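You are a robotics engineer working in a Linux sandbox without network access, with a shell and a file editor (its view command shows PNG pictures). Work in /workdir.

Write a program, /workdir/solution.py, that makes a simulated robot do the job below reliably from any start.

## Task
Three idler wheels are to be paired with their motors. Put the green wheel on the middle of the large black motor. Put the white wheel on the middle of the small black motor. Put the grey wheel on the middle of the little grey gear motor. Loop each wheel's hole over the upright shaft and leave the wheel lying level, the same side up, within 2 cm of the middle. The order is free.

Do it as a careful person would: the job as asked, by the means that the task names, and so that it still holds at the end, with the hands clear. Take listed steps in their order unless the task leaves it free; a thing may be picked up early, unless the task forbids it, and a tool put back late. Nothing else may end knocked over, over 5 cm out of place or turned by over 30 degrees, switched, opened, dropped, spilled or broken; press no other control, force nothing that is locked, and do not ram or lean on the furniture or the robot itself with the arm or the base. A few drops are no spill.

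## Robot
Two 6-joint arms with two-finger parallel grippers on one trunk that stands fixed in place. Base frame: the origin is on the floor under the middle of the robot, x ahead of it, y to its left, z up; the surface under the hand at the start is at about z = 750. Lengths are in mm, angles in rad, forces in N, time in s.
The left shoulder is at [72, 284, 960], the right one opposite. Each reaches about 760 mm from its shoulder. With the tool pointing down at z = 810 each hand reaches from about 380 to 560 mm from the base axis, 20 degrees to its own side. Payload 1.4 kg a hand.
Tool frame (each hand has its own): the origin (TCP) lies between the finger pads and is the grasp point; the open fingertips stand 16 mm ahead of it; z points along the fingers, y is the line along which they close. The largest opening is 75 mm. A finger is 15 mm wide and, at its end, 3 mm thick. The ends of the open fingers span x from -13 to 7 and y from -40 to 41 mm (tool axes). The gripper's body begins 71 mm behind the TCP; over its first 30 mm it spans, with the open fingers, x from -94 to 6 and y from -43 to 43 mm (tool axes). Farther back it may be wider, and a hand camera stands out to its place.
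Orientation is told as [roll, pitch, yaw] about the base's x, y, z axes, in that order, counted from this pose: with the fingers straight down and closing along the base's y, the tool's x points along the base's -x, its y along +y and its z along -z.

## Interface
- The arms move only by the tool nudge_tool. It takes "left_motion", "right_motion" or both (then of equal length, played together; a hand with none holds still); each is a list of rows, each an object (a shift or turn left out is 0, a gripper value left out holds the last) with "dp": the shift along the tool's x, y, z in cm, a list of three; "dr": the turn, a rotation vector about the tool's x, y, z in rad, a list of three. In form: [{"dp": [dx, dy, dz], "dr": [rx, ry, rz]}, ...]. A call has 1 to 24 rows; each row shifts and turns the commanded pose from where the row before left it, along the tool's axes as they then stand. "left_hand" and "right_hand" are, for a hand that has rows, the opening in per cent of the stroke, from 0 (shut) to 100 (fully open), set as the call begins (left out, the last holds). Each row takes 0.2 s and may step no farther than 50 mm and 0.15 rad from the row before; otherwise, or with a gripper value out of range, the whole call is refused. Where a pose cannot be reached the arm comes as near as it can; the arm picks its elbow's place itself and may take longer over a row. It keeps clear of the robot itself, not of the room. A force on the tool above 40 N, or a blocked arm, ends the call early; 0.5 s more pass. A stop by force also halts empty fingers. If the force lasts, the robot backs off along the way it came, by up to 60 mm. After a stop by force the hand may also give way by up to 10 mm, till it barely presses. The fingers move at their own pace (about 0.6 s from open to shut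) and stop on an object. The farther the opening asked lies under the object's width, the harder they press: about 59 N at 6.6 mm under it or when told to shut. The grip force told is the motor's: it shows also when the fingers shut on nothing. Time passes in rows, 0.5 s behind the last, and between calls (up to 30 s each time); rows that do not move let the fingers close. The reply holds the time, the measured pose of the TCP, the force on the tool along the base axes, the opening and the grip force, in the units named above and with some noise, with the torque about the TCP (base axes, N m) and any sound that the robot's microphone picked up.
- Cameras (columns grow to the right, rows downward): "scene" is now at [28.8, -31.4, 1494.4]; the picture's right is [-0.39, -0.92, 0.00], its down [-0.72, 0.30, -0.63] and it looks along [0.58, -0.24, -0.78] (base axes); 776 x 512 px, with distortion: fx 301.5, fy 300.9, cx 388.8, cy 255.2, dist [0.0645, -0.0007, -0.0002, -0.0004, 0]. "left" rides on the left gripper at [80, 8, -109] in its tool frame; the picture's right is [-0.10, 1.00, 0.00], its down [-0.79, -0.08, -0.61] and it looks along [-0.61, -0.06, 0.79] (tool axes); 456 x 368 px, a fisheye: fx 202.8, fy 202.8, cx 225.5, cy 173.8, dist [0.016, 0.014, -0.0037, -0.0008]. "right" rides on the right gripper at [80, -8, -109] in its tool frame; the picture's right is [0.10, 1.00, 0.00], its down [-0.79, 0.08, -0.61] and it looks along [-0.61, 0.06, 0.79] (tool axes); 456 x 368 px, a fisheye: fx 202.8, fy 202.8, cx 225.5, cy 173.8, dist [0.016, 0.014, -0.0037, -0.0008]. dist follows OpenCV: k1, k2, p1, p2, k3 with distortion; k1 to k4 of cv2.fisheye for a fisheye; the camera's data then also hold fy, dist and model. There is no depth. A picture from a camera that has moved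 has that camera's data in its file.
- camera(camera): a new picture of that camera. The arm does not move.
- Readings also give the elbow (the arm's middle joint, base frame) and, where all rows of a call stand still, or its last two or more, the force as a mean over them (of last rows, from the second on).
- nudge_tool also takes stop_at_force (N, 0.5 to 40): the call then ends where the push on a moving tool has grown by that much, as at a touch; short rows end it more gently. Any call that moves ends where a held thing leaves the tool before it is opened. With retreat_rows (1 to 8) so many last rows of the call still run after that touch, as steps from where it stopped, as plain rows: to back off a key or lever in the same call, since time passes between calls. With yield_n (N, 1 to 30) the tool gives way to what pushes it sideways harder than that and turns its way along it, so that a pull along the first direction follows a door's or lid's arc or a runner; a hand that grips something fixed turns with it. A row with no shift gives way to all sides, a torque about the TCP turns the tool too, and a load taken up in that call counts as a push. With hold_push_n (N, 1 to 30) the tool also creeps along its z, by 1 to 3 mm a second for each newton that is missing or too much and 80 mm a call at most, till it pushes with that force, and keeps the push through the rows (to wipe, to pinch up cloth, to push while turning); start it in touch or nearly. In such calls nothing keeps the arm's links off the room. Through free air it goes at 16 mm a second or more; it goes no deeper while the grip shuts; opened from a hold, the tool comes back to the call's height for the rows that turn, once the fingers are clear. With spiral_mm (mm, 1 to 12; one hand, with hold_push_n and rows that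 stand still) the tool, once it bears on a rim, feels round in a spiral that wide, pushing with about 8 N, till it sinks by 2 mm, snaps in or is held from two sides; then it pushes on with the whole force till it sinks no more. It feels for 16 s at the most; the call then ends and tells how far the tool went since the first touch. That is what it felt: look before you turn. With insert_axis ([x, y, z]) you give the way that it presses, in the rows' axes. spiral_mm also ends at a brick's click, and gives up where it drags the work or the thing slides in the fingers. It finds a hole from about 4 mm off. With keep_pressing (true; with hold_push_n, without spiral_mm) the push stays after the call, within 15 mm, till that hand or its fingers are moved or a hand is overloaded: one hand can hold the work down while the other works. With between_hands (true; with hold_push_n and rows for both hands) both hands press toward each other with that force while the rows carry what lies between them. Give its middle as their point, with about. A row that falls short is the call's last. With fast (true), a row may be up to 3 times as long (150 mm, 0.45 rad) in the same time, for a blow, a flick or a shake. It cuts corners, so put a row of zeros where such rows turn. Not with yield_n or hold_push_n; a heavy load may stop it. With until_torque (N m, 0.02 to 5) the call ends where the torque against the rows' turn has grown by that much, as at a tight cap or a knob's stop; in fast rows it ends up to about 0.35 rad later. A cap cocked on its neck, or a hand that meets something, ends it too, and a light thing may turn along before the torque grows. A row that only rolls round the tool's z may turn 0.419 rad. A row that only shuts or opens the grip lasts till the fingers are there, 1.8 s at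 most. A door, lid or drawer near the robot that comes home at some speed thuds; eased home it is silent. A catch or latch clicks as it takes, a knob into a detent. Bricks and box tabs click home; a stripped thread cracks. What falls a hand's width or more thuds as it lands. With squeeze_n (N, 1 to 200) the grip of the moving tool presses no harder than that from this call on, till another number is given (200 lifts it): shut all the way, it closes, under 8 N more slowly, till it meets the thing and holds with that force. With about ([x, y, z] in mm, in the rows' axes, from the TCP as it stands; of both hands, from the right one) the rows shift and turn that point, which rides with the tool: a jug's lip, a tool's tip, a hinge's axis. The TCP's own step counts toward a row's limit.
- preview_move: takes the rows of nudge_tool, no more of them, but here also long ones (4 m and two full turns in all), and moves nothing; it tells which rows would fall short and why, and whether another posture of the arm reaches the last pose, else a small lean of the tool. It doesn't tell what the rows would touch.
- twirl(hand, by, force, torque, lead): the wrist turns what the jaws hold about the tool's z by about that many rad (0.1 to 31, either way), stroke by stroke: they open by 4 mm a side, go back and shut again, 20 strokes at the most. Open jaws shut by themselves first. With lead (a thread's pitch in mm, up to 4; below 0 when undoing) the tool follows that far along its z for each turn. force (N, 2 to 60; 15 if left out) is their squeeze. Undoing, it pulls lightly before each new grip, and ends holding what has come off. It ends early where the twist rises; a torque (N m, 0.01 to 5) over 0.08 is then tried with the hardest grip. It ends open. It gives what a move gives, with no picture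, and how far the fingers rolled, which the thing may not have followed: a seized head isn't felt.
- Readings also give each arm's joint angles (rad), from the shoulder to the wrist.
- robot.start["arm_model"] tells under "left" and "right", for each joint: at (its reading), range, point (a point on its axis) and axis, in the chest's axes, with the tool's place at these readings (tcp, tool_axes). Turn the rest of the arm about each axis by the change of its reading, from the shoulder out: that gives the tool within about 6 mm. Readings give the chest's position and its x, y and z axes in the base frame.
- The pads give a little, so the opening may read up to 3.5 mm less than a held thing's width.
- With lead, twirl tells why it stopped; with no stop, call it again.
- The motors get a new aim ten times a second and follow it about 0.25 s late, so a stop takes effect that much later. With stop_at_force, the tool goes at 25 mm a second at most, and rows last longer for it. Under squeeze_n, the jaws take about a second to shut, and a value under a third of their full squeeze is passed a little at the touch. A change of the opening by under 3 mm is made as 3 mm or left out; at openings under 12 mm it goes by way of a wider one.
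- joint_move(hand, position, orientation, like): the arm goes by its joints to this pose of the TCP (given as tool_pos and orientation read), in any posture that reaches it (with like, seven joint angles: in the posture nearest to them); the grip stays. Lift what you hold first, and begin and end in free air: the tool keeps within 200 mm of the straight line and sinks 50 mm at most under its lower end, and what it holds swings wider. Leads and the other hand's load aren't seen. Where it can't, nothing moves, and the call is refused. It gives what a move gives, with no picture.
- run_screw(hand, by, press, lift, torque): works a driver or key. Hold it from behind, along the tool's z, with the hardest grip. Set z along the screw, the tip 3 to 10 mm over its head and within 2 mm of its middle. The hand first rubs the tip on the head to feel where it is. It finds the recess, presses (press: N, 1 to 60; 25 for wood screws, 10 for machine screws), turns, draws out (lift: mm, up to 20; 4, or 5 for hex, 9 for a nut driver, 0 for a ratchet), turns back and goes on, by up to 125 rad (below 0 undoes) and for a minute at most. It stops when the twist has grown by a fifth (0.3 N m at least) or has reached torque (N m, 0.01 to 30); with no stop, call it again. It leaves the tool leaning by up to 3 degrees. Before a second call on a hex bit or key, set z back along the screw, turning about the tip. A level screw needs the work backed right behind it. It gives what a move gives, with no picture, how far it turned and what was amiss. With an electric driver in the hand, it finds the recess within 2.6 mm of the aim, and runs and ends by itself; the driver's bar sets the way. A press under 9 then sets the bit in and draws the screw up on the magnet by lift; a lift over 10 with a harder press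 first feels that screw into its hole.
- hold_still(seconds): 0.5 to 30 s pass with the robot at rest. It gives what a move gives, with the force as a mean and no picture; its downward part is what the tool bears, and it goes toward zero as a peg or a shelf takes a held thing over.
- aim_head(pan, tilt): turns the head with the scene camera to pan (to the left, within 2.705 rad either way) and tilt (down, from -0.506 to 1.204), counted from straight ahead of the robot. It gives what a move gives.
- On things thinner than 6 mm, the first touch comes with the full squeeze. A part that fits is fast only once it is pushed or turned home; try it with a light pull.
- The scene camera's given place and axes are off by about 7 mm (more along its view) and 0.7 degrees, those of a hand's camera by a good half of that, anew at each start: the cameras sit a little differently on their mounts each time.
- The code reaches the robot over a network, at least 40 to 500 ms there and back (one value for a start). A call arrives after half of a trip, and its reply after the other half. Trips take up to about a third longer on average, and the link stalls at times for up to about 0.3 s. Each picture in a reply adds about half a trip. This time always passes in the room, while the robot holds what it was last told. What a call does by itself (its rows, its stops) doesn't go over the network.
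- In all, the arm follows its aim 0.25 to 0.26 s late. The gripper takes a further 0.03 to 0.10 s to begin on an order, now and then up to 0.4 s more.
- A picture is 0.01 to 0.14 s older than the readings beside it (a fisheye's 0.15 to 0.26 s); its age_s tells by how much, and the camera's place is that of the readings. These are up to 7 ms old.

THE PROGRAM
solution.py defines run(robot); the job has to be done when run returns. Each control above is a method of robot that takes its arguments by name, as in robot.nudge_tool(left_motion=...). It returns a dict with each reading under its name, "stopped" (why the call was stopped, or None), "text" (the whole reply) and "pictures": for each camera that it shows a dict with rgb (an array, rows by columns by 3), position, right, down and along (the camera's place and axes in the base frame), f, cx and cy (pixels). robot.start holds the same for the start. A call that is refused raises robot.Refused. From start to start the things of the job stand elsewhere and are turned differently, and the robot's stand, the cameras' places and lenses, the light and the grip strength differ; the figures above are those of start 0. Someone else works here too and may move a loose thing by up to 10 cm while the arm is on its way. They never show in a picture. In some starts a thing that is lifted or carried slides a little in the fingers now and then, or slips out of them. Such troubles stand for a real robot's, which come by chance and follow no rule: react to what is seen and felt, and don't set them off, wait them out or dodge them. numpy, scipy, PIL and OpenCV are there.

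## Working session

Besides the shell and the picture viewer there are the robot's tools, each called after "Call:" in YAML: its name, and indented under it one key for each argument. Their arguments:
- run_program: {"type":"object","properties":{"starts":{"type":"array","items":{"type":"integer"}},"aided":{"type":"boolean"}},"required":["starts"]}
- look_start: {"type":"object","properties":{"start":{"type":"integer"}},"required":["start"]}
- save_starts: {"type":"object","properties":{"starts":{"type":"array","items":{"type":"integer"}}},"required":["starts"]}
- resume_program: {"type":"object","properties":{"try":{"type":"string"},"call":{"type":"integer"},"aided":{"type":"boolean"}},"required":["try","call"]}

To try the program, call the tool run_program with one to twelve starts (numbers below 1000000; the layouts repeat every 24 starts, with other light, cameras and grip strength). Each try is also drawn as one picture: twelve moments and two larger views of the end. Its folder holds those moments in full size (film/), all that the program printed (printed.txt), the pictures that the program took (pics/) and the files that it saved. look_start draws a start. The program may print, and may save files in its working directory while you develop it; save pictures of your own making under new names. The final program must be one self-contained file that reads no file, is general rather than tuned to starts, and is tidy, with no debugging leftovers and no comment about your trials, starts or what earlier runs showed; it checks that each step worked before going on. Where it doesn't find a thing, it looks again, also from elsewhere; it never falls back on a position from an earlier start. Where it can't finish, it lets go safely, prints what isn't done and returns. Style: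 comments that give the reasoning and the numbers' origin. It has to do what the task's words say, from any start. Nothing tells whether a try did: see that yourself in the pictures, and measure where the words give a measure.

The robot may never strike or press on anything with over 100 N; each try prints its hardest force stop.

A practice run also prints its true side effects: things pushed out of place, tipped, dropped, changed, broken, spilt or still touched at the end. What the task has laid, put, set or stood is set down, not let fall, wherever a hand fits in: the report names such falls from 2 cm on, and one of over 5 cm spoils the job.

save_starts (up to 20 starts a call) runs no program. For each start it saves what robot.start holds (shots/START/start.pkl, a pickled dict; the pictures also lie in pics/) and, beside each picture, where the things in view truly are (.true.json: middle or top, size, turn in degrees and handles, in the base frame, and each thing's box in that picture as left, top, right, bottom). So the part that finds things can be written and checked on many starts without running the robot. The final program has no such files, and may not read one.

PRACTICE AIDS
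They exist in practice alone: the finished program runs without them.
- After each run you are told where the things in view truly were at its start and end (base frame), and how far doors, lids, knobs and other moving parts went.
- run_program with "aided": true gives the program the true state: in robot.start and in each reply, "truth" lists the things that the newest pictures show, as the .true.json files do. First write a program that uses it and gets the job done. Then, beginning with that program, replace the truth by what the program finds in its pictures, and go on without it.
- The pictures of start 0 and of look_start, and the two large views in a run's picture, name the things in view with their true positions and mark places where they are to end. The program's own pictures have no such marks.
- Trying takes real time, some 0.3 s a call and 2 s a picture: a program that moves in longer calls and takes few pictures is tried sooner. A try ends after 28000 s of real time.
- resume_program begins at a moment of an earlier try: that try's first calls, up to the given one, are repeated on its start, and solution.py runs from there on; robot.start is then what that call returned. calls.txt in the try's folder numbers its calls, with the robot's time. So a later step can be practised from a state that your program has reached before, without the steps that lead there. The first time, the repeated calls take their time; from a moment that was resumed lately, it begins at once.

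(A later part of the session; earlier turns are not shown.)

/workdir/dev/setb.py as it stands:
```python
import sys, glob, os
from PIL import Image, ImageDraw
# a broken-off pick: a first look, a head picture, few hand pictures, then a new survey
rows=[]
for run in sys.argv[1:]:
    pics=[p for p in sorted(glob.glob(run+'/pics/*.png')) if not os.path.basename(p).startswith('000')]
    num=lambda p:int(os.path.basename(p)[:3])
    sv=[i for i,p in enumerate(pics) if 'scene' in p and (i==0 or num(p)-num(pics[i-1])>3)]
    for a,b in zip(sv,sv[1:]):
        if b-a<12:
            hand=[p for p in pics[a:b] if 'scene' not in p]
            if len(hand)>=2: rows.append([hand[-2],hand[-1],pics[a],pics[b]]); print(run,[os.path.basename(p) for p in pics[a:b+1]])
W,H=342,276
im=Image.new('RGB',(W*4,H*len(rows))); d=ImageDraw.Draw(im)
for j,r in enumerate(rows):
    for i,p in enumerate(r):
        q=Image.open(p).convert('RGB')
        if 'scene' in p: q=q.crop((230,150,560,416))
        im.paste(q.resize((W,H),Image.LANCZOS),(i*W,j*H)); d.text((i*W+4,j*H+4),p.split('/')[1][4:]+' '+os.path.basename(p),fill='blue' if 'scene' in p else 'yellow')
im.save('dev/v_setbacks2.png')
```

```bash
cd /workdir && cmp solution.py final_v3.py && wc -l solution.py && ls runs | tail -5
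```

```text
1347 solution.py
027_start246
027_start247
028_start245
029_start203
029_start245
```

Call:
run_program:
  starts: [248,249,250,251,252,253,254,255,256,257,258,259]

```text
start 248: the program ran to its end; ended at 216 s after 188 calls; force stops 0; side effects: none; picture: runs/030_start248/film.png
truly, at the start (base frame, mm): green idler wheel middle [628.0, -147.0, 756.0], turned -99.0 degrees; large stepper motor middle [406.0, -163.0, 775.0], turned -172.0 degrees; white idler wheel middle [560.0, 163.0, 756.0], turned 68.0 degrees; small stepper motor marked x middle [713.0, 26.0, 770.0], turned -74.0 degrees; grey idler wheel middle [565.0, 412.0, 756.0], turned 122.0 degrees; small gear motor middle [647.0, 179.0, 763.0], turned -37.0 degrees; boom upper link middle [612.0, -539.0, 987.0], turned to -0.0 degrees (shut 0.0, open 20.0); boom signal wire middle [635.0, -433.0, 980.0]; boom forearm middle [617.0, -508.0, 1056.0], turned to 0.0 degrees (shut 0.0, open 25.0); black cable clip middle [434.0, 66.0, 755.0], turned 63.0 degrees; boom servo wire middle [647.0, -438.0, 966.0]; boom turntable middle [657.0, -449.0, 852.0], turned to -0.0 degrees (shut 0.0, open 20.0); brown prototype board middle [450.0, 8.0, 752.0], turned 59.0 degrees; boom video cable middle [681.0, -444.0, 980.0]; black base cable middle [648.0, -534.0, 781.0]; water bottle middle [410.0, -800.0, 854.0], turned 90.0 degrees
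truly, at the end (base frame, mm): green idler wheel middle [410.0, -164.0, 807.0], turned -92.0 degrees; large stepper motor middle [406.0, -163.0, 775.0], turned -172.0 degrees; white idler wheel middle [715.0, 28.0, 796.0], turned 60.0 degrees; small stepper motor marked x middle [713.0, 26.0, 770.0], turned -74.0 degrees; grey idler wheel middle [649.0, 181.0, 779.0], turned 96.0 degrees; small gear motor middle [647.0, 179.0, 763.0], turned -37.0 degrees; tight bore of the green idler wheel middle [410.0, -164.0, 809.0], slid to 0.0 (shut 0.0, open 5.0); large stepper motor shaft middle [410.0, -163.0, 809.0], turned to 0.0 degrees (shut 0.0, open 360.0); boom upper link middle [612.0, -539.0, 987.0], turned to -0.0 degrees (shut 0.0, open 20.0); water bottle middle [410.0, -800.0, 854.0], turned 90.0 degrees; boom forearm middle [617.0, -508.0, 1056.0], turned to 0.0 degrees (shut 0.0, open 25.0); boom signal wire middle [635.0, -433.0, 980.0]; boom servo wire middle [647.0, -438.0, 966.0]
truly, parts that move: boom upper link turns from 0 (shut) to 20 (open) degrees: -0 at the start, -0 to -0 on the way, -0 at the end; boom forearm turns from 0 (shut) to 25 (open) degrees: 0 at the start, 0 to 0 on the way, 0 at the end; boom turntable turns from 0 (shut) to 20 (open) degrees: -0 at the start, -0 to -0 on the way, -0 at the end; large stepper motor shaft turns from 0 (shut) to 360 (open) degrees: 0 at the start, 0 to 0 on the way, 0 at the end; lens focus ring turns from 0 (shut) to 120 (open) degrees: 0 at the start, 0 to 0 on the way, 0 at the end; camera head turns from 0 (shut) to 40 (open) degrees: 0 at the start, 0 to 0 on the way, 0 at the end; tight bore of the green idler wheel slides from 0 (shut) to 5 (open) mm: 0 at the start, 0 to 0 on the way, 0 at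 the end; shaft of the small stepper motor marked x turns from 0 (shut) to 360 (open) degrees: -0 at the start, -0 to -0 on the way, -0 at the end
The green wheel lies on the large motor.
The grey wheel lies on the gear motor.
The white wheel lies on the small motor.

start 249: the program ran to its end; ended at 204 s after 182 calls; force stops 0; side effects: none; picture: runs/030_start249/film.png
truly, at the start (base frame, mm): green idler wheel middle [501.0, -319.0, 756.0], turned 134.0 degrees; large stepper motor middle [318.0, -278.0, 775.0], turned 97.0 degrees; white idler wheel middle [435.0, -59.0, 756.0], turned -134.0 degrees; small stepper motor marked x middle [626.0, -130.0, 770.0], turned 172.0 degrees; grey idler wheel middle [519.0, 203.0, 756.0], turned -41.0 degrees; small gear motor middle [598.0, 137.0, 763.0], turned -73.0 degrees; large stepper motor shaft middle [319.0, -282.0, 809.0], turned to 0.0 degrees (shut 0.0, open 360.0); brown prototype board middle [400.0, -187.0, 752.0], turned 59.0 degrees; yellow motor strap middle [398.0, -263.0, 752.0], turned 63.0 degrees; black cable clip middle [384.0, -129.0, 755.0], turned 63.0 degrees; boom signal wire middle [585.0, -383.0, 980.0]; boom servo wire middle [597.0, -388.0, 966.0]; boom forearm middle [567.0, -458.0, 1056.0], turned to 0.0 degrees (shut 0.0, open 25.0); boom video cable middle [631.0, -394.0, 980.0]; boom upper link middle [562.0, -489.0, 987.0], turned to -0.0 degrees (shut 0.0, open 20.0); boom turntable middle [607.0, -399.0, 852.0], turned to -0.0 degrees (shut 0.0, open 20.0)
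truly, at the end (base frame, mm): green idler wheel middle [318.0, -283.0, 807.0], turned -161.0 degrees; large stepper motor middle [318.0, -278.0, 775.0], turned 97.0 degrees; white idler wheel middle [632.0, -132.0, 796.0], turned -150.0 degrees; small stepper motor marked x middle [626.0, -130.0, 770.0], turned 172.0 degrees; grey idler wheel middle [602.0, 136.0, 779.0], turned -46.0 degrees; small gear motor middle [600.0, 136.0, 763.0], turned -73.0 degrees; tight bore of the green idler wheel middle [318.0, -283.0, 809.0], slid to 0.0 (shut 0.0, open 5.0); large stepper motor shaft middle [319.0, -282.0, 809.0], turned to 0.0 degrees (shut 0.0, open 360.0); water bottle middle [360.0, -750.0, 854.0], turned 90.0 degrees; boom upper link middle [562.0, -489.0, 987.0], turned to -0.0 degrees (shut 0.0, open 20.0); yellow motor strap middle [398.0, -263.0, 752.0], turned 63.0 degrees; boom forearm middle [567.0, -458.0, 1056.0], turned to 0.0 degrees (shut 0.0, open 25.0); boom signal wire middle [585.0, -383.0, 980.0]; boom servo wire middle [597.0, -388.0, 966.0]; brown prototype board middle [400.0, -187.0, 752.0], turned 59.0 degrees; boom turntable middle [607.0, -399.0, 852.0], turned to -0.0 degrees (shut 0.0, open 20.0)
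truly, parts that move: large stepper motor shaft turns from 0 (shut) to 360 (open) degrees: 0 at the start, 0 to 0 on the way, 0 at the end; boom forearm turns from 0 (shut) to 25 (open) degrees: 0 at the start, 0 to 0 on the way, 0 at the end; boom upper link turns from 0 (shut) to 20 (open) degrees: -0 at the start, -0 to -0 on the way, -0 at the end; boom turntable turns from 0 (shut) to 20 (open) degrees: -0 at the start, -0 to -0 on the way, -0 at the end; tight bore of the white idler wheel slides from 0 (shut) to 5 (open) mm: 0 at the start, 0 to 0 on the way, 0 at the end; gear motor shaft turns from 0 (shut) to 360 (open) degrees: 0 at the start, 0 to 0 on the way, 0 at the end; tight bore of the green idler wheel slides from 0 (shut) to 5 (open) mm: 0 at the start, 0 to 0 on the way, 0 at the end; shaft of the small stepper motor marked x turns from 0 (shut) to 360 (open) degrees: 0 at the start, 0 to 0 on the way, -0 at the end
The white wheel lies on the small motor.
The grey wheel lies on the gear motor.
The green wheel lies on the large motor.

start 250: the program ran to its end; ended at 239 s after 186 calls; force stops 0; side effects: none; picture: runs/030_start250/film.png
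truly, at the start (base frame, mm): green idler wheel middle [626.0, -183.0, 756.0], turned 142.0 degrees; large stepper motor middle [325.0, -214.0, 775.0], turned -119.0 degrees; white idler wheel middle [383.0, 134.0, 756.0], turned 134.0 degrees; small stepper motor marked x middle [629.0, 80.0, 770.0], turned -137.0 degrees; grey idler wheel middle [538.0, 216.0, 756.0], turned 91.0 degrees; small gear motor middle [703.0, 145.0, 763.0], turned -31.0 degrees; tight bore of the white idler wheel middle [383.0, 134.0, 758.0], slid to 0.0 (shut 0.0, open 5.0); black cable clip middle [384.0, -8.0, 755.0], turned 63.0 degrees; brown prototype board middle [400.0, -66.0, 752.0], turned 59.0 degrees; large stepper motor shaft middle [327.0, -210.0, 809.0], turned to 0.0 degrees (shut 0.0, open 360.0); boom upper link middle [562.0, -539.0, 987.0], turned to -0.0 degrees (shut 0.0, open 20.0); boom forearm middle [567.0, -508.0, 1056.0], turned to 0.0 degrees (shut 0.0, open 25.0); boom signal wire middle [585.0, -433.0, 980.0]; boom servo wire middle [597.0, -438.0, 966.0]; yellow motor strap middle [398.0, -142.0, 752.0], turned 63.0 degrees; boom turntable middle [607.0, -449.0, 852.0], turned to -0.0 degrees (shut 0.0, open 20.0)
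truly, at the end (base frame, mm): green idler wheel middle [327.0, -212.0, 807.0], turned 164.0 degrees; large stepper motor middle [325.0, -214.0, 775.0], turned -119.0 degrees; white idler wheel middle [631.0, 84.0, 796.0], turned 140.0 degrees; small stepper motor marked x middle [629.0, 80.0, 770.0], turned -137.0 degrees; grey idler wheel middle [706.0, 147.0, 779.0], turned 102.0 degrees; small gear motor middle [705.0, 145.0, 763.0], turned -32.0 degrees; tight bore of the green idler wheel middle [327.0, -212.0, 809.0], slid to 0.0 (shut 0.0, open 5.0); large stepper motor shaft middle [327.0, -210.0, 809.0], turned to -0.0 degrees (shut 0.0, open 360.0); boom upper link middle [562.0, -539.0, 987.0], turned to -0.0 degrees (shut 0.0, open 20.0); boom forearm middle [567.0, -508.0, 1056.0], turned to 0.0 degrees (shut 0.0, open 25.0); boom signal wire middle [585.0, -433.0, 980.0]; boom servo wire middle [597.0, -438.0, 966.0]; water bottle middle [360.0, -800.0, 854.0], turned 90.0 degrees; boom turntable middle [607.0, -449.0, 852.0], turned to -0.0 degrees (shut 0.0, open 20.0); boom video cable middle [631.0, -444.0, 980.0]; yellow motor strap middle [398.0, -142.0, 752.0], turned 63.0 degrees
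truly, parts that move: tight bore of the white idler wheel slides from 0 (shut) to 5 (open) mm: 0 at the start, 0 to 0 on the way, 0 at the end; large stepper motor shaft turns from 0 (shut) to 360 (open) degrees: 0 at the start, 0 to 0 on the way, -0 at the end; boom upper link turns from 0 (shut) to 20 (open) degrees: -0 at the start, -0 to -0 on the way, -0 at the end; boom forearm turns from 0 (shut) to 25 (open) degrees: 0 at the start, 0 to 0 on the way, 0 at the end; boom turntable turns from 0 (shut) to 20 (open) degrees: -0 at the start, -0 to -0 on the way, -0 at the end; tight bore of the grey idler wheel slides from 0 (shut) to 5 (open) mm: 0 at the start, 0 to 0 on the way, 0 at the end; gear motor shaft turns from 0 (shut) to 360 (open) degrees: 0 at the start, 0 to 0 on the way, -0 at the end; press ram slides from 0 (shut) to 34 (open) mm: 0 at the start, 0 to 0 on the way, 0 at the end
The white wheel lies on the small motor.
The green wheel lies on the large motor.
The grey wheel lies on the gear motor.

start 251: the program ran to its end; ended at 241 s after 173 calls; force stops 0; side effects: none; picture: runs/030_start251/film.png
truly, at the start (base frame, mm): green idler wheel middle [609.0, -34.0, 756.0], turned -102.0 degrees; large stepper motor middle [399.0, -129.0, 775.0], turned 53.0 degrees; white idler wheel middle [385.0, 292.0, 756.0], turned 32.0 degrees; small stepper motor marked x middle [691.0, -3.0, 770.0], turned -26.0 degrees; grey idler wheel middle [581.0, 367.0, 756.0], turned -26.0 degrees; small gear motor middle [603.0, 180.0, 763.0], turned -29.0 degrees; boom upper link middle [562.0, -539.0, 987.0], turned to -0.0 degrees (shut 0.0, open 20.0); boom signal wire middle [585.0, -433.0, 980.0]; boom servo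 wire middle [597.0, -438.0, 966.0]; boom forearm middle [567.0, -508.0, 1056.0], turned to 0.0 degrees (shut 0.0, open 25.0); boom turntable middle [607.0, -449.0, 852.0], turned to -0.0 degrees (shut 0.0, open 20.0); boom video cable middle [631.0, -444.0, 980.0]; black cable clip middle [384.0, 82.0, 755.0], turned 63.0 degrees; black base cable middle [598.0, -535.0, 781.0]; grey motor cable middle [619.0, -546.0, 816.0]; orange motor wire middle [629.0, -532.0, 805.0]
truly, at the end (base frame, mm): green idler wheel middle [395.0, -133.0, 807.0], turned -101.0 degrees; large stepper motor middle [399.0, -129.0, 775.0], turned 53.0 degrees; white idler wheel middle [688.0, 1.0, 796.0], turned 5.0 degrees; small stepper motor marked x middle [691.0, -3.0, 770.0], turned -26.0 degrees; grey idler wheel middle [607.0, 181.0, 779.0], turned -46.0 degrees; small gear motor middle [605.0, 180.0, 763.0], turned -29.0 degrees; boom upper link middle [562.0, -539.0, 987.0], turned to -0.0 degrees (shut 0.0, open 20.0); boom forearm middle [567.0, -508.0, 1056.0], turned to 0.0 degrees (shut 0.0, open 25.0); boom signal wire middle [585.0, -433.0, 980.0]; water bottle middle [360.0, -800.0, 854.0], turned 90.0 degrees; boom servo wire middle [597.0, -438.0, 966.0]; boom turntable middle [607.0, -449.0, 852.0], turned to -0.0 degrees (shut 0.0, open 20.0); tight bore of the green idler wheel middle [395.0, -133.0, 809.0], slid to 0.0 (shut 0.0, open 5.0); large stepper motor shaft middle [396.0, -133.0, 809.0], turned to 0.0 degrees (shut 0.0, open 360.0); boom video cable middle [631.0, -444.0, 980.0]
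truly, parts that move: boom upper link turns from 0 (shut) to 20 (open) degrees: -0 at the start, -0 to -0 on the way, -0 at the end; boom forearm turns from 0 (shut) to 25 (open) degrees: 0 at the start, 0 to 0 on the way, 0 at the end; boom turntable turns from 0 (shut) to 20 (open) degrees: -0 at the start, -0 to -0 on the way, -0 at the end; large stepper motor shaft turns from 0 (shut) to 360 (open) degrees: 0 at the start, 0 to 0 on the way, 0 at the end; camera head turns from 0 (shut) to 40 (open) degrees: 0 at the start, 0 to 0 on the way, 0 at the end; gear motor shaft turns from 0 (shut) to 360 (open) degrees: 0 at the start, 0 to 0 on the way, -0 at the end; lens focus ring turns from 0 (shut) to 120 (open) degrees: 0 at the start, 0 to 0 on the way, 0 at the end; tight bore of the green idler wheel slides from 0 (shut) to 5 (open) mm: 0 at the start, 0 to 0 on the way, 0 at the end
The green wheel lies on the large motor.
The grey wheel lies on the gear motor.
The white wheel lies on the small motor.

start 252: the program ran to its end; ended at 281 s after 187 calls; force stops 0; side effects: none; picture: runs/030_start252/film.png
truly, at the start (base frame, mm): green idler wheel middle [524.0, -244.0, 756.0], turned -161.0 degrees; large stepper motor middle [399.0, -362.0, 775.0], turned -17.0 degrees; white idler wheel middle [368.0, 49.0, 756.0], turned 36.0 degrees; small stepper motor marked x middle [740.0, -133.0, 770.0], turned -64.0 degrees; grey idler wheel middle [472.0, 81.0, 756.0], turned 142.0 degrees; small gear motor middle [589.0, -29.0, 763.0], turned 99.0 degrees; bottle cap middle [360.0, -700.0, 966.0], turned 90.0 degrees; water bottle middle [360.0, -700.0, 854.0], turned 90.0 degrees; large stepper motor shaft middle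 [395.0, -361.0, 809.0], turned to 0.0 degrees (shut 0.0, open 360.0); boom upper link middle [562.0, -439.0, 987.0], turned to -0.0 degrees (shut 0.0, open 20.0); black cable clip middle [384.0, -128.0, 755.0], turned 63.0 degrees; boom forearm middle [567.0, -408.0, 1056.0], turned to 0.0 degrees (shut 0.0, open 25.0); red link wire middle [617.0, -492.0, 822.0]; yellow motor strap middle [398.0, -262.0, 752.0], turned 63.0 degrees; brown prototype board middle [400.0, -186.0, 752.0], turned 59.0 degrees; grey motor cable middle [619.0, -446.0, 816.0]
truly, at the end (base frame, mm): green idler wheel middle [393.0, -359.0, 807.0], turned -162.0 degrees; large stepper motor middle [399.0, -362.0, 775.0], turned -17.0 degrees; white idler wheel middle [738.0, -128.0, 796.0], turned -12.0 degrees; small stepper motor marked x middle [740.0, -133.0, 770.0], turned -64.0 degrees; grey idler wheel middle [589.0, -30.0, 779.0], turned 110.0 degrees; small gear motor middle [590.0, -29.0, 763.0], turned 99.0 degrees; bottle cap middle [360.0, -700.0, 966.0], turned 90.0 degrees; large stepper motor shaft middle [395.0, -361.0, 809.0], turned to -0.0 degrees (shut 0.0, open 360.0); water bottle middle [360.0, -700.0, 854.0], turned 90.0 degrees; boom upper link middle [562.0, -439.0, 987.0], turned to -0.0 degrees (shut 0.0, open 20.0); yellow motor strap middle [398.0, -262.0, 752.0], turned 63.0 degrees; boom forearm middle [567.0, -408.0, 1056.0], turned to 0.0 degrees (shut 0.0, open 25.0); boom signal wire middle [585.0, -333.0, 980.0]; brown prototype board middle [400.0, -186.0, 752.0], turned 59.0 degrees; boom servo wire middle [597.0, -338.0, 966.0]; boom turntable middle [607.0, -349.0, 852.0], turned to -0.0 degrees (shut 0.0, open 20.0)
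truly, parts that move: large stepper motor shaft turns from 0 (shut) to 360 (open) degrees: 0 at the start, 0 to 0 on the way, -0 at the end; boom upper link turns from 0 (shut) to 20 (open) degrees: -0 at the start, -0 to -0 on the way, -0 at the end; boom forearm turns from 0 (shut) to 25 (open) degrees: 0 at the start, 0 to 0 on the way, 0 at the end; boom turntable turns from 0 (shut) to 20 (open) degrees: -0 at the start, -0 to -0 on the way, -0 at the end; tight bore of the green idler wheel slides from 0 (shut) to 5 (open) mm: 0 at the start, 0 to 0 on the way, 0 at the end; gear motor shaft turns from 0 (shut) to 360 (open) degrees: 0 at the start, 0 to 0 on the way, -0 at the end; tight bore of the grey idler wheel slides from 0 (shut) to 5 (open) mm: 0 at the start, 0 to 0 on the way, 0 at the end; tight bore of the white idler wheel slides from 0 (shut) to 5 (open) mm: 0 at the start, 0 to 0 on the way, 0 at the end
The green wheel lies on the large motor.
The grey wheel lies on the gear motor.
The white wheel lies on the small motor.

start 253: the program ran to its end; ended at 303 s after 204 calls; force stops 0; side effects: none; picture: runs/030_start253/film.png
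truly, at the start (base frame, mm): green idler wheel middle [428.0, 58.0, 756.0], turned -28.0 degrees; large stepper motor middle [265.0, -149.0, 775.0], turned -177.0 degrees; white idler wheel middle [278.0, 283.0, 756.0], turned 60.0 degrees; small stepper motor marked x middle [594.0, 180.0, 770.0], turned 31.0 degrees; grey idler wheel middle [451.0, 258.0, 756.0], turned 83.0 degrees; small gear motor middle [665.0, 238.0, 763.0], turned -170.0 degrees; large stepper motor shaft middle [269.0, -149.0, 809.0], turned to 0.0 degrees (shut 0.0, open 360.0); yellow motor strap middle [348.0, -24.0, 752.0], turned 63.0 degrees; brown prototype board middle [350.0, 52.0, 752.0], turned 59.0 degrees; tight bore of the white idler wheel middle [278.0, 283.0, 758.0], slid to 0.0 (shut 0.0, open 5.0); tight bore of the grey idler wheel middle [451.0, 258.0, 758.0], slid to 0.0 (shut 0.0, open 5.0); black cable clip middle [334.0, 110.0, 755.0], turned 63.0 degrees; press lever middle [616.0, 530.0, 1031.0], turned to -0.0 degrees (shut 0.0, open 125.0); boom signal wire middle [535.0, -333.0, 980.0]; boom servo wire middle [547.0, -338.0, 966.0]; boom turntable middle [557.0, -349.0, 852.0], turned to -0.0 degrees (shut 0.0, open 20.0)
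truly, at the end (base frame, mm): green idler wheel middle [270.0, -147.0, 807.0], turned -69.0 degrees; large stepper motor middle [265.0, -149.0, 775.0], turned -177.0 degrees; white idler wheel middle [587.0, 179.0, 796.0], turned 120.0 degrees; small stepper motor marked x middle [594.0, 180.0, 770.0], turned 31.0 degrees; grey idler wheel middle [666.0, 236.0, 779.0], turned 97.0 degrees; small gear motor middle [665.0, 238.0, 763.0], turned -170.0 degrees; water bottle middle [310.0, -700.0, 854.0], turned 90.0 degrees; boom upper link middle [512.0, -439.0, 987.0], turned to -0.0 degrees (shut 0.0, open 20.0); boom forearm middle [517.0, -408.0, 1056.0], turned to 0.0 degrees (shut 0.0, open 25.0); boom signal wire middle [535.0, -333.0, 980.0]; large stepper motor shaft middle [269.0, -149.0, 809.0], turned to 0.0 degrees (shut 0.0, open 360.0); tight bore of the green idler wheel middle [270.0, -147.0, 809.0], slid to 0.0 (shut 0.0, open 5.0); boom servo wire middle [547.0, -338.0, 966.0]; boom turntable middle [557.0, -349.0, 852.0], turned to -0.0 degrees (shut 0.0, open 20.0); boom video cable middle [581.0, -344.0, 980.0]; red link wire middle [567.0, -492.0, 822.0]
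truly, parts that move: large stepper motor shaft turns from 0 (shut) to 360 (open) degrees: 0 at the start, 0 to 0 on the way, 0 at the end; tight bore of the white idler wheel slides from 0 (shut) to 5 (open) mm: 0 at the start, 0 to 0 on the way, 0 at the end; tight bore of the grey idler wheel slides from 0 (shut) to 5 (open) mm: 0 at the start, 0 to 0 on the way, 0 at the end; press lever turns from 0 (shut) to 125 (open) degrees: -0 at the start, -0 to -0 on the way, -0 at the end; boom turntable turns from 0 (shut) to 20 (open) degrees: -0 at the start, -0 to -0 on the way, -0 at the end; camera head turns from 0 (shut) to 40 (open) degrees: 0 at the start, 0 to 0 on the way, 0 at the end; boom upper link turns from 0 (shut) to 20 (open) degrees: -0 at the start, -0 to -0 on the way, -0 at the end; boom forearm turns from 0 (shut) to 25 (open) degrees: 0 at the start, 0 to 0 on the way, 0 at the end
Setback: the green wheel is not where it just was.
The green wheel lies on the large motor.
The white wheel lies on the small motor.
The grey wheel lies on the gear motor.

start 254: the program ran to its end; ended at 260 s after 184 calls; force stops 0; side effects: none; picture: runs/030_start254/film.png
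truly, at the start (base frame, mm): green idler wheel middle [614.0, -263.0, 756.0], turned -139.0 degrees; large stepper motor middle [348.0, -209.0, 775.0], turned -98.0 degrees; white idler wheel middle [338.0, 19.0, 756.0], turned -169.0 degrees; small stepper motor marked x middle [576.0, 30.0, 770.0], turned -8.0 degrees; grey idler wheel middle [609.0, 125.0, 756.0], turned -114.0 degrees; small gear motor middle [491.0, 43.0, 763.0], turned 11.0 degrees; tight bore of the white idler wheel middle [338.0, 19.0, 758.0], slid to 0.0 (shut 0.0, open 5.0); gear motor shaft middle [490.0, 45.0, 783.0], turned to 0.0 degrees (shut 0.0, open 360.0); black cable clip middle [405.0, -54.0, 755.0], turned 63.0 degrees; boom upper link middle [512.0, -489.0, 987.0], turned to -0.0 degrees (shut 0.0, open 20.0); brown prototype board middle [420.0, -112.0, 752.0], turned 59.0 degrees; bottle cap middle [310.0, -750.0, 966.0], turned 90.0 degrees; boom forearm middle [517.0, -458.0, 1056.0], turned to 0.0 degrees (shut 0.0, open 25.0); boom signal wire middle [535.0, -383.0, 980.0]; water bottle middle [310.0, -750.0, 854.0], turned 90.0 degrees; large stepper motor shaft middle [349.0, -205.0, 809.0], turned to 0.0 degrees (shut 0.0, open 360.0)
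truly, at the end (base frame, mm): green idler wheel middle [350.0, -204.0, 807.0], turned -115.0 degrees; large stepper motor middle [348.0, -209.0, 775.0], turned -98.0 degrees; white idler wheel middle [571.0, 31.0, 796.0], turned 161.0 degrees; small stepper motor marked x middle [576.0, 30.0, 770.0], turned -8.0 degrees; grey idler wheel middle [491.0, 45.0, 779.0], turned -128.0 degrees; small gear motor middle [490.0, 43.0, 763.0], turned 11.0 degrees; bottle cap middle [310.0, -750.0, 966.0], turned 90.0 degrees; boom upper link middle [512.0, -489.0, 987.0], turned to -0.0 degrees (shut 0.0, open 20.0); boom forearm middle [517.0, -458.0, 1056.0], turned to 0.0 degrees (shut 0.0, open 25.0); water bottle middle [310.0, -750.0, 854.0], turned 90.0 degrees; boom signal wire middle [535.0, -383.0, 980.0]; large stepper motor shaft middle [349.0, -205.0, 809.0], turned to -0.0 degrees (shut 0.0, open 360.0); tight bore of the green idler wheel middle [350.0, -204.0, 809.0], slid to 0.0 (shut 0.0, open 5.0); boom servo wire middle [547.0, -388.0, 966.0]; boom turntable middle [557.0, -399.0, 852.0], turned to -0.0 degrees (shut 0.0, open 20.0); boom video cable middle [581.0, -394.0, 980.0]
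truly, parts that move: tight bore of the white idler wheel slides from 0 (shut) to 5 (open) mm: 0 at the start, 0 to 0 on the way, 0 at the end; gear motor shaft turns from 0 (shut) to 360 (open) degrees: 0 at the start, 0 to 0 on the way, -0 at the end; boom upper link turns from 0 (shut) to 20 (open) degrees: -0 at the start, -0 to -0 on the way, -0 at the end; boom forearm turns from 0 (shut) to 25 (open) degrees: 0 at the start, 0 to 0 on the way, 0 at the end; large stepper motor shaft turns from 0 (shut) to 360 (open) degrees: 0 at the start, 0 to 0 on the way, -0 at the end; boom turntable turns from 0 (shut) to 20 (open) degrees: -0 at the start, -0 to -0 on the way, -0 at the end; press ram slides from 0 (shut) to 34 (open) mm: 0 at the start, 0 to 0 on the way, 0 at the end; tight bore of the grey idler wheel slides from 0 (shut) to 5 (open) mm: 0 at the start, 0 to 0 on the way, 0 at the end
The grey wheel lies on the gear motor.
The white wheel lies on the small motor.
Setback: the green wheel is not where it just was.
The green wheel lies on the large motor.

start 255: the program ran to its end; ended at 283 s after 193 calls; force stops 0; side effects: none; picture: runs/030_start255/film.png
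truly, at the start (base frame, mm): green idler wheel middle [553.0, -107.0, 756.0], turned 118.0 degrees; large stepper motor middle [424.0, -255.0, 775.0], turned -44.0 degrees; white idler wheel middle [405.0, 181.0, 756.0], turned 67.0 degrees; small stepper motor marked x middle [689.0, 30.0, 770.0], turned 95.0 degrees; grey idler wheel middle [570.0, 282.0, 756.0], turned 118.0 degrees; small gear motor middle [632.0, 156.0, 763.0], turned -104.0 degrees; boom upper link middle [562.0, -539.0, 987.0], turned to -0.0 degrees (shut 0.0, open 20.0); tight bore of the white idler wheel middle [405.0, 181.0, 758.0], slid to 0.0 (shut 0.0, open 5.0); boom signal wire middle [585.0, -433.0, 980.0]; boom forearm middle [567.0, -508.0, 1056.0], turned to 0.0 degrees (shut 0.0, open 25.0); boom servo wire middle [597.0, -438.0, 966.0]; boom turntable middle [607.0, -449.0, 852.0], turned to -0.0 degrees (shut 0.0, open 20.0); large stepper motor shaft middle [421.0, -252.0, 809.0], turned to 0.0 degrees (shut 0.0, open 360.0); boom video cable middle [631.0, -444.0, 980.0]; black base cable middle [598.0, -535.0, 781.0]; grey motor cable middle [619.0, -546.0, 816.0]
truly, at the end (base frame, mm): green idler wheel middle [421.0, -252.0, 807.0], turned 105.0 degrees; large stepper motor middle [424.0, -255.0, 775.0], turned -44.0 degrees; white idler wheel middle [694.0, 24.0, 796.0], turned 60.0 degrees; small stepper motor marked x middle [690.0, 30.0, 770.0], turned 95.0 degrees; grey idler wheel middle [638.0, 154.0, 779.0], turned 83.0 degrees; small gear motor middle [636.0, 154.0, 763.0], turned -104.0 degrees; tight bore of the green idler wheel middle [421.0, -252.0, 809.0], slid to 0.0 (shut 0.0, open 5.0); large stepper motor shaft middle [421.0, -252.0, 809.0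], turned to -0.0 degrees (shut 0.0, open 360.0); boom upper link middle [562.0, -539.0, 987.0], turned to -0.0 degrees (shut 0.0, open 20.0); boom forearm middle [567.0, -508.0, 1056.0], turned to 0.0 degrees (shut 0.0, open 25.0); boom signal wire middle [585.0, -433.0, 980.0]; boom servo wire middle [597.0, -438.0, 966.0]; water bottle middle [360.0, -800.0, 854.0], turned 90.0 degrees; boom turntable middle [607.0, -449.0, 852.0], turned to -0.0 degrees (shut 0.0, open 20.0); boom video cable middle [631.0, -444.0, 980.0]; yellow motor strap middle [398.0, -154.0, 752.0], turned 63.0 degrees
truly, parts that move: boom upper link turns from 0 (shut) to 20 (open) degrees: -0 at the start, -0 to -0 on the way, -0 at the end; tight bore of the white idler wheel slides from 0 (shut) to 5 (open) mm: 0 at the start, 0 to 0 on the way, 0 at the end; boom forearm turns from 0 (shut) to 25 (open) degrees: 0 at the start, 0 to 0 on the way, 0 at the end; boom turntable turns from 0 (shut) to 20 (open) degrees: -0 at the start, -0 to -0 on the way, -0 at the end; large stepper motor shaft turns from 0 (shut) to 360 (open) degrees: 0 at the start, 0 to 0 on the way, -0 at the end; camera head turns from 0 (shut) to 40 (open) degrees: 0 at the start, 0 to 0 on the way, 0 at the end; gear motor shaft turns from 0 (shut) to 360 (open) degrees: 0 at the start, 0 to 0 on the way, -0 at the end; lens focus ring turns from 0 (shut) to 120 (open) degrees: 0 at the start, 0 to 0 on the way, 0 at the end
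The green wheel lies on the large motor.
Setback: the grey wheel is not where it just was.
The grey wheel lies on the gear motor.
The white wheel lies on the small motor.

start 256: the program ran to its end; ended at 286 s after 194 calls; force stops 0; side effects: none; picture: runs/030_start256/film.png
truly, at the start (base frame, mm): green idler wheel middle [416.0, -204.0, 756.0], turned 3.0 degrees; large stepper motor middle [268.0, -122.0, 775.0], turned 129.0 degrees; white idler wheel middle [309.0, 15.0, 756.0], turned -6.0 degrees; small stepper motor marked x middle [544.0, -180.0, 770.0], turned 121.0 degrees; grey idler wheel middle [403.0, 243.0, 756.0], turned 130.0 degrees; small gear motor middle [645.0, 104.0, 763.0], turned 30.0 degrees; large stepper motor shaft middle [271.0, -126.0, 809.0], turned to 0.0 degrees (shut 0.0, open 360.0); brown prototype board middle [350.0, -115.0, 752.0], turned 59.0 degrees; yellow motor strap middle [348.0, -191.0, 752.0], turned 63.0 degrees; black cable clip middle [334.0, -57.0, 755.0], turned 63.0 degrees; tight bore of the green idler wheel middle [416.0, -204.0, 758.0], slid to 0.0 (shut 0.0, open 5.0); tight bore of the white idler wheel middle [309.0, 15.0, 758.0], slid to 0.0 (shut 0.0, open 5.0); boom signal wire middle [535.0, -433.0, 980.0]; boom servo wire middle [547.0, -438.0, 966.0]; boom video cable middle [581.0, -444.0, 980.0]; camera head middle [643.0, -364.0, 1034.0], turned to 0.0 degrees (shut 0.0, open 40.0)
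truly, at the end (base frame, mm): green idler wheel middle [271.0, -127.0, 807.0], turned 71.0 degrees; large stepper motor middle [268.0, -122.0, 775.0], turned 129.0 degrees; white idler wheel middle [544.0, -185.0, 796.0], turned -58.0 degrees; small stepper motor marked x middle [544.0, -180.0, 770.0], turned 121.0 degrees; grey idler wheel middle [644.0, 105.0, 779.0], turned 121.0 degrees; small gear motor middle [645.0, 104.0, 763.0], turned 30.0 degrees; boom upper link middle [512.0, -539.0, 987.0], turned to -0.0 degrees (shut 0.0, open 20.0); boom forearm middle [517.0, -508.0, 1056.0], turned to 0.0 degrees (shut 0.0, open 25.0); boom signal wire middle [535.0, -433.0, 980.0]; boom servo wire middle [547.0, -438.0, 966.0]; water bottle middle [310.0, -800.0, 854.0], turned 90.0 degrees; boom turntable middle [557.0, -449.0, 852.0], turned to -0.0 degrees (shut 0.0, open 20.0); boom video cable middle [581.0, -444.0, 980.0]; yellow motor strap middle [348.0, -191.0, 752.0], turned 63.0 degrees; tight bore of the green idler wheel middle [271.0, -127.0, 809.0], slid to 0.0 (shut 0.0, open 5.0); large stepper motor shaft middle [271.0, -126.0, 809.0], turned to 0.0 degrees (shut 0.0, open 360.0)
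truly, parts that move: large stepper motor shaft turns from 0 (shut) to 360 (open) degrees: 0 at the start, 0 to 0 on the way, 0 at the end; tight bore of the green idler wheel slides from 0 (shut) to 5 (open) mm: 0 at the start, 0 to 0 on the way, 0 at the end; tight bore of the white idler wheel slides from 0 (shut) to 5 (open) mm: 0 at the start, 0 to 0 on the way, 0 at the end; camera head turns from 0 (shut) to 40 (open) degrees: 0 at the start, 0 to 0 on the way, 0 at the end; boom upper link turns from 0 (shut) to 20 (open) degrees: -0 at the start, -0 to -0 on the way, -0 at the end; boom forearm turns from 0 (shut) to 25 (open) degrees: 0 at the start, 0 to 0 on the way, 0 at the end; boom turntable turns from 0 (shut) to 20 (open) degrees: -0 at the start, -0 to -0 on the way, -0 at the end; tight bore of the grey idler wheel slides from 0 (shut) to 5 (open) mm: 0 at the start, 0 to 0 on the way, 0 at the end
Setback: the green wheel is not where it just was.
The green wheel lies on the large motor.
The grey wheel lies on the gear motor.
The white wheel lies on the small motor.

start 257: the program ran to its end; ended at 249 s after 179 calls; force stops 0; side effects: none; picture: runs/030_start257/film.png
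truly, at the start (base frame, mm): green idler wheel middle [555.0, -325.0, 756.0], turned -85.0 degrees; large stepper motor middle [380.0, -389.0, 775.0], turned -42.0 degrees; white idler wheel middle [455.0, -71.0, 756.0], turned -91.0 degrees; small stepper motor marked x middle [563.0, -184.0, 770.0], turned -26.0 degrees; grey idler wheel middle [422.0, 47.0, 756.0], turned -21.0 degrees; small gear motor middle [628.0, 37.0, 763.0], turned -63.0 degrees; large stepper motor shaft middle [377.0, -386.0, 809.0], turned to 0.0 degrees (shut 0.0, open 360.0); yellow motor strap middle [348.0, -302.0, 752.0], turned 63.0 degrees; brown prototype board middle [350.0, -226.0, 752.0], turned 59.0 degrees; boom signal wire middle [535.0, -433.0, 980.0]; black cable clip middle [334.0, -168.0, 755.0], turned 63.0 degrees; boom servo wire middle [547.0, -438.0, 966.0]; boom forearm middle [517.0, -508.0, 1056.0], turned to 0.0 degrees (shut 0.0, open 25.0); boom video cable middle [581.0, -444.0, 980.0]; boom turntable middle [557.0, -449.0, 852.0], turned to -0.0 degrees (shut 0.0, open 20.0); boom upper link middle [512.0, -539.0, 987.0], turned to -0.0 degrees (shut 0.0, open 20.0)
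truly, at the end (base frame, mm): green idler wheel middle [377.0, -386.0, 807.0], turned -55.0 degrees; large stepper motor middle [380.0, -389.0, 775.0], turned -42.0 degrees; white idler wheel middle [558.0, -182.0, 796.0], turned -108.0 degrees; small stepper motor marked x middle [563.0, -184.0, 770.0], turned -26.0 degrees; grey idler wheel middle [630.0, 37.0, 779.0], turned -10.0 degrees; small gear motor middle [628.0, 37.0, 763.0], turned -63.0 degrees; tight bore of the green idler wheel middle [377.0, -386.0, 809.0], slid to 0.0 (shut 0.0, open 5.0); large stepper motor shaft middle [377.0, -386.0, 809.0], turned to 0.0 degrees (shut 0.0, open 360.0); yellow motor strap middle [348.0, -302.0, 752.0], turned 63.0 degrees; boom upper link middle [512.0, -539.0, 987.0], turned to -0.0 degrees (shut 0.0, open 20.0); boom forearm middle [517.0, -508.0, 1056.0], turned to 0.0 degrees (shut 0.0, open 25.0); boom signal wire middle [535.0, -433.0, 980.0]; boom servo wire middle [547.0, -438.0, 966.0]; brown prototype board middle [350.0, -226.0, 752.0], turned 59.0 degrees; boom turntable middle [557.0, -449.0, 852.0], turned to -0.0 degrees (shut 0.0, open 20.0); water bottle middle [310.0, -800.0, 854.0], turned 90.0 degrees
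truly, parts that move: large stepper motor shaft turns from 0 (shut) to 360 (open) degrees: 0 at the start, 0 to 0 on the way, 0 at the end; boom forearm turns from 0 (shut) to 25 (open) degrees: 0 at the start, 0 to 0 on the way, 0 at the end; boom turntable turns from 0 (shut) to 20 (open) degrees: -0 at the start, -0 to -0 on the way, -0 at the end; boom upper link turns from 0 (shut) to 20 (open) degrees: -0 at the start, -0 to -0 on the way, -0 at the end; gear motor shaft turns from 0 (shut) to 360 (open) degrees: 0 at the start, 0 to 0 on the way, -0 at the end; camera head turns from 0 (shut) to 40 (open) degrees: 0 at the start, 0 to 0 on the way, 0 at the end; lens focus ring turns from 0 (shut) to 120 (open) degrees: 0 at the start, 0 to 0 on the way, 0 at the end; tight bore of the white idler wheel slides from 0 (shut) to 5 (open) mm: 0 at the start, 0 to 0 on the way, 0 at the end
The white wheel lies on the small motor.
The grey wheel lies on the gear motor.
The green wheel lies on the large motor.

start 258: the program ran to its end; ended at 280 s after 199 calls; force stops 0; side effects: none; picture: runs/030_start258/film.png
truly, at the start (base frame, mm): green idler wheel middle [611.0, -6.0, 756.0], turned -125.0 degrees; large stepper motor middle [416.0, -147.0, 775.0], turned -72.0 degrees; white idler wheel middle [378.0, 145.0, 756.0], turned 74.0 degrees; small stepper motor marked x middle [722.0, 68.0, 770.0], turned 2.0 degrees; grey idler wheel middle [355.0, 279.0, 756.0], turned 176.0 degrees; small gear motor middle [709.0, 177.0, 763.0], turned -86.0 degrees; boom upper link middle [562.0, -489.0, 987.0], turned to -0.0 degrees (shut 0.0, open 20.0); tight bore of the grey idler wheel middle [355.0, 279.0, 758.0], slid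 to 0.0 (shut 0.0, open 5.0); boom forearm middle [567.0, -458.0, 1056.0], turned to 0.0 degrees (shut 0.0, open 25.0); boom signal wire middle [585.0, -383.0, 980.0]; black cable clip middle [384.0, 72.0, 755.0], turned 63.0 degrees; boom servo wire middle [597.0, -388.0, 966.0]; bottle cap middle [360.0, -750.0, 966.0], turned 90.0 degrees; boom turntable middle [607.0, -399.0, 852.0], turned to -0.0 degrees (shut 0.0, open 20.0); brown prototype board middle [400.0, 14.0, 752.0], turned 59.0 degrees; large stepper motor shaft middle [415.0, -143.0, 809.0], turned to 0.0 degrees (shut 0.0, open 360.0)
truly, at the end (base frame, mm): green idler wheel middle [414.0, -143.0, 807.0], turned -128.0 degrees; large stepper motor middle [416.0, -147.0, 775.0], turned -72.0 degrees; white idler wheel middle [721.0, 69.0, 796.0], turned 99.0 degrees; small stepper motor marked x middle [723.0, 68.0, 770.0], turned 2.0 degrees; grey idler wheel middle [714.0, 177.0, 779.0], turned -175.0 degrees; small gear motor middle [712.0, 177.0, 763.0], turned -86.0 degrees; bottle cap middle [360.0, -750.0, 966.0], turned 90.0 degrees; water bottle middle [360.0, -750.0, 854.0], turned 90.0 degrees; boom upper link middle [562.0, -489.0, 987.0], turned to -0.0 degrees (shut 0.0, open 20.0); boom forearm middle [567.0, -458.0, 1056.0], turned to 0.0 degrees (shut 0.0, open 25.0); boom signal wire middle [585.0, -383.0, 980.0]; boom servo wire middle [597.0, -388.0, 966.0]; tight bore of the green idler wheel middle [414.0, -143.0, 809.0], slid to 0.0 (shut 0.0, open 5.0); large stepper motor shaft middle [415.0, -143.0, 809.0], turned to 0.0 degrees (shut 0.0, open 360.0); boom turntable middle [607.0, -399.0, 852.0], turned to -0.0 degrees (shut 0.0, open 20.0); boom video cable middle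 [631.0, -394.0, 980.0]
truly, parts that move: boom upper link turns from 0 (shut) to 20 (open) degrees: -0 at the start, -0 to -0 on the way, -0 at the end; tight bore of the grey idler wheel slides from 0 (shut) to 5 (open) mm: 0 at the start, 0 to 0 on the way, 0 at the end; boom forearm turns from 0 (shut) to 25 (open) degrees: 0 at the start, 0 to 0 on the way, 0 at the end; boom turntable turns from 0 (shut) to 20 (open) degrees: -0 at the start, -0 to -0 on the way, -0 at the end; large stepper motor shaft turns from 0 (shut) to 360 (open) degrees: 0 at the start, 0 to 0 on the way, 0 at the end; camera head turns from 0 (shut) to 40 (open) degrees: 0 at the start, 0 to 0 on the way, 0 at the end; lens focus ring turns from 0 (shut) to 120 (open) degrees: 0 at the start, 0 to 0 on the way, 0 at the end; tight bore of the green idler wheel slides from 0 (shut) to 5 (open) mm: 0 at the start, 0 to 0 on the way, 0 at the end
The green wheel lies on the large motor.
The grey wheel lies on the gear motor.
Setback: the white wheel is not where it just was.
The white wheel lies on the small motor.

start 259: the program ran to its end; ended at 235 s after 197 calls; force stops 0; side effects: none; picture: runs/030_start259/film.png
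truly, at the start (base frame, mm): green idler wheel middle [552.0, 133.0, 756.0], turned 38.0 degrees; large stepper motor middle [356.0, -34.0, 775.0], turned -166.0 degrees; white idler wheel middle [345.0, 258.0, 756.0], turned 73.0 degrees; small stepper motor marked x middle [531.0, 258.0, 770.0], turned 113.0 degrees; grey idler wheel middle [432.0, 361.0, 756.0], turned -69.0 degrees; small gear motor middle [622.0, 271.0, 763.0], turned 4.0 degrees; large stepper motor shaft middle [360.0, -33.0, 809.0], turned to 0.0 degrees (shut 0.0, open 360.0); yellow motor strap middle [348.0, 44.0, 752.0], turned 63.0 degrees; brown prototype board middle [350.0, 120.0, 752.0], turned 59.0 degrees; black cable clip middle [334.0, 179.0, 755.0], turned 63.0 degrees; gear motor shaft middle [622.0, 273.0, 783.0], turned to 0.0 degrees (shut 0.0, open 360.0); press lever middle [616.0, 530.0, 1031.0], turned to -0.0 degrees (shut 0.0, open 125.0); boom signal wire middle [535.0, -333.0, 980.0]; boom servo wire middle [547.0, -338.0, 966.0]
truly, at the end (base frame, mm): green idler wheel middle [359.0, -32.0, 807.0], turned -14.0 degrees; large stepper motor middle [356.0, -34.0, 775.0], turned -166.0 degrees; white idler wheel middle [532.0, 255.0, 796.0], turned 77.0 degrees; small stepper motor marked x middle [531.0, 258.0, 770.0], turned 113.0 degrees; grey idler wheel middle [622.0, 273.0, 779.0], turned -38.0 degrees; small gear motor middle [622.0, 271.0, 763.0], turned 4.0 degrees; water bottle middle [310.0, -700.0, 854.0], turned 90.0 degrees; boom upper link middle [512.0, -439.0, 987.0], turned to -0.0 degrees (shut 0.0, open 20.0); boom forearm middle [517.0, -408.0, 1056.0], turned to 0.0 degrees (shut 0.0, open 25.0); boom signal wire middle [535.0, -333.0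, 980.0]; boom servo wire middle [547.0, -338.0, 966.0]; black cable clip middle [334.0, 179.0, 755.0], turned 63.0 degrees; red link wire middle [567.0, -492.0, 822.0]; boom turntable middle [557.0, -349.0, 852.0], turned to -0.0 degrees (shut 0.0, open 20.0); black base cable middle [548.0, -435.0, 781.0]; boom video cable middle [581.0, -344.0, 980.0]
truly, parts that move: large stepper motor shaft turns from 0 (shut) to 360 (open) degrees: 0 at the start, 0 to 0 on the way, 0 at the end; gear motor shaft turns from 0 (shut) to 360 (open) degrees: 0 at the start, 0 to 0 on the way, 0 at the end; press lever turns from 0 (shut) to 125 (open) degrees: -0 at the start, -0 to -0 on the way, -0 at the end; boom upper link turns from 0 (shut) to 20 (open) degrees: -0 at the start, -0 to -0 on the way, -0 at the end; boom forearm turns from 0 (shut) to 25 (open) degrees: 0 at the start, 0 to 0 on the way, 0 at the end; boom turntable turns from 0 (shut) to 20 (open) degrees: -0 at the start, -0 to -0 on the way, -0 at the end; tight bore of the white idler wheel slides from 0 (shut) to 5 (open) mm: 0 at the start, 0 to 0 on the way, 0 at the end; tight bore of the grey idler wheel slides from 0 (shut) to 5 (open) mm: 0 at the start, 0 to 0 on the way, 0 at the end
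The white wheel lies on the small motor.
Setback: the green wheel is not where it just was.
The green wheel lies on the large motor.
The grey wheel lies on the gear motor.
```

```bash
cd /workdir && python3 dev/tries.py runs/030* ; python3 dev/setb.py runs/030*; ls dev/v_setbacks2.png
```

```text
green [(1, 12)] []
grey [(1, 12)] []
white [(1, 12)] []
runs/030_start253 ['009_scene.png', '016_left.png', '017_scene.png', '019_left.png', '031_scene.png']
runs/030_start254 ['138_scene.png', '144_right.png', '145_scene.png', '147_right.png', '159_scene.png']
runs/030_start255 ['075_scene.png', '082_left.png', '083_scene.png', '085_left.png', '094_scene.png']
runs/030_start256 ['007_scene.png', '014_right.png', '015_scene.png', '017_right.png', '030_scene.png']
runs/030_start258 ['152_scene.png', '158_left.png', '159_scene.png', '161_left.png', '171_scene.png']
runs/030_start259 ['072_scene.png', '079_left.png', '080_scene.png', '082_left.png', '092_scene.png']
dev/v_setbacks2.png
```

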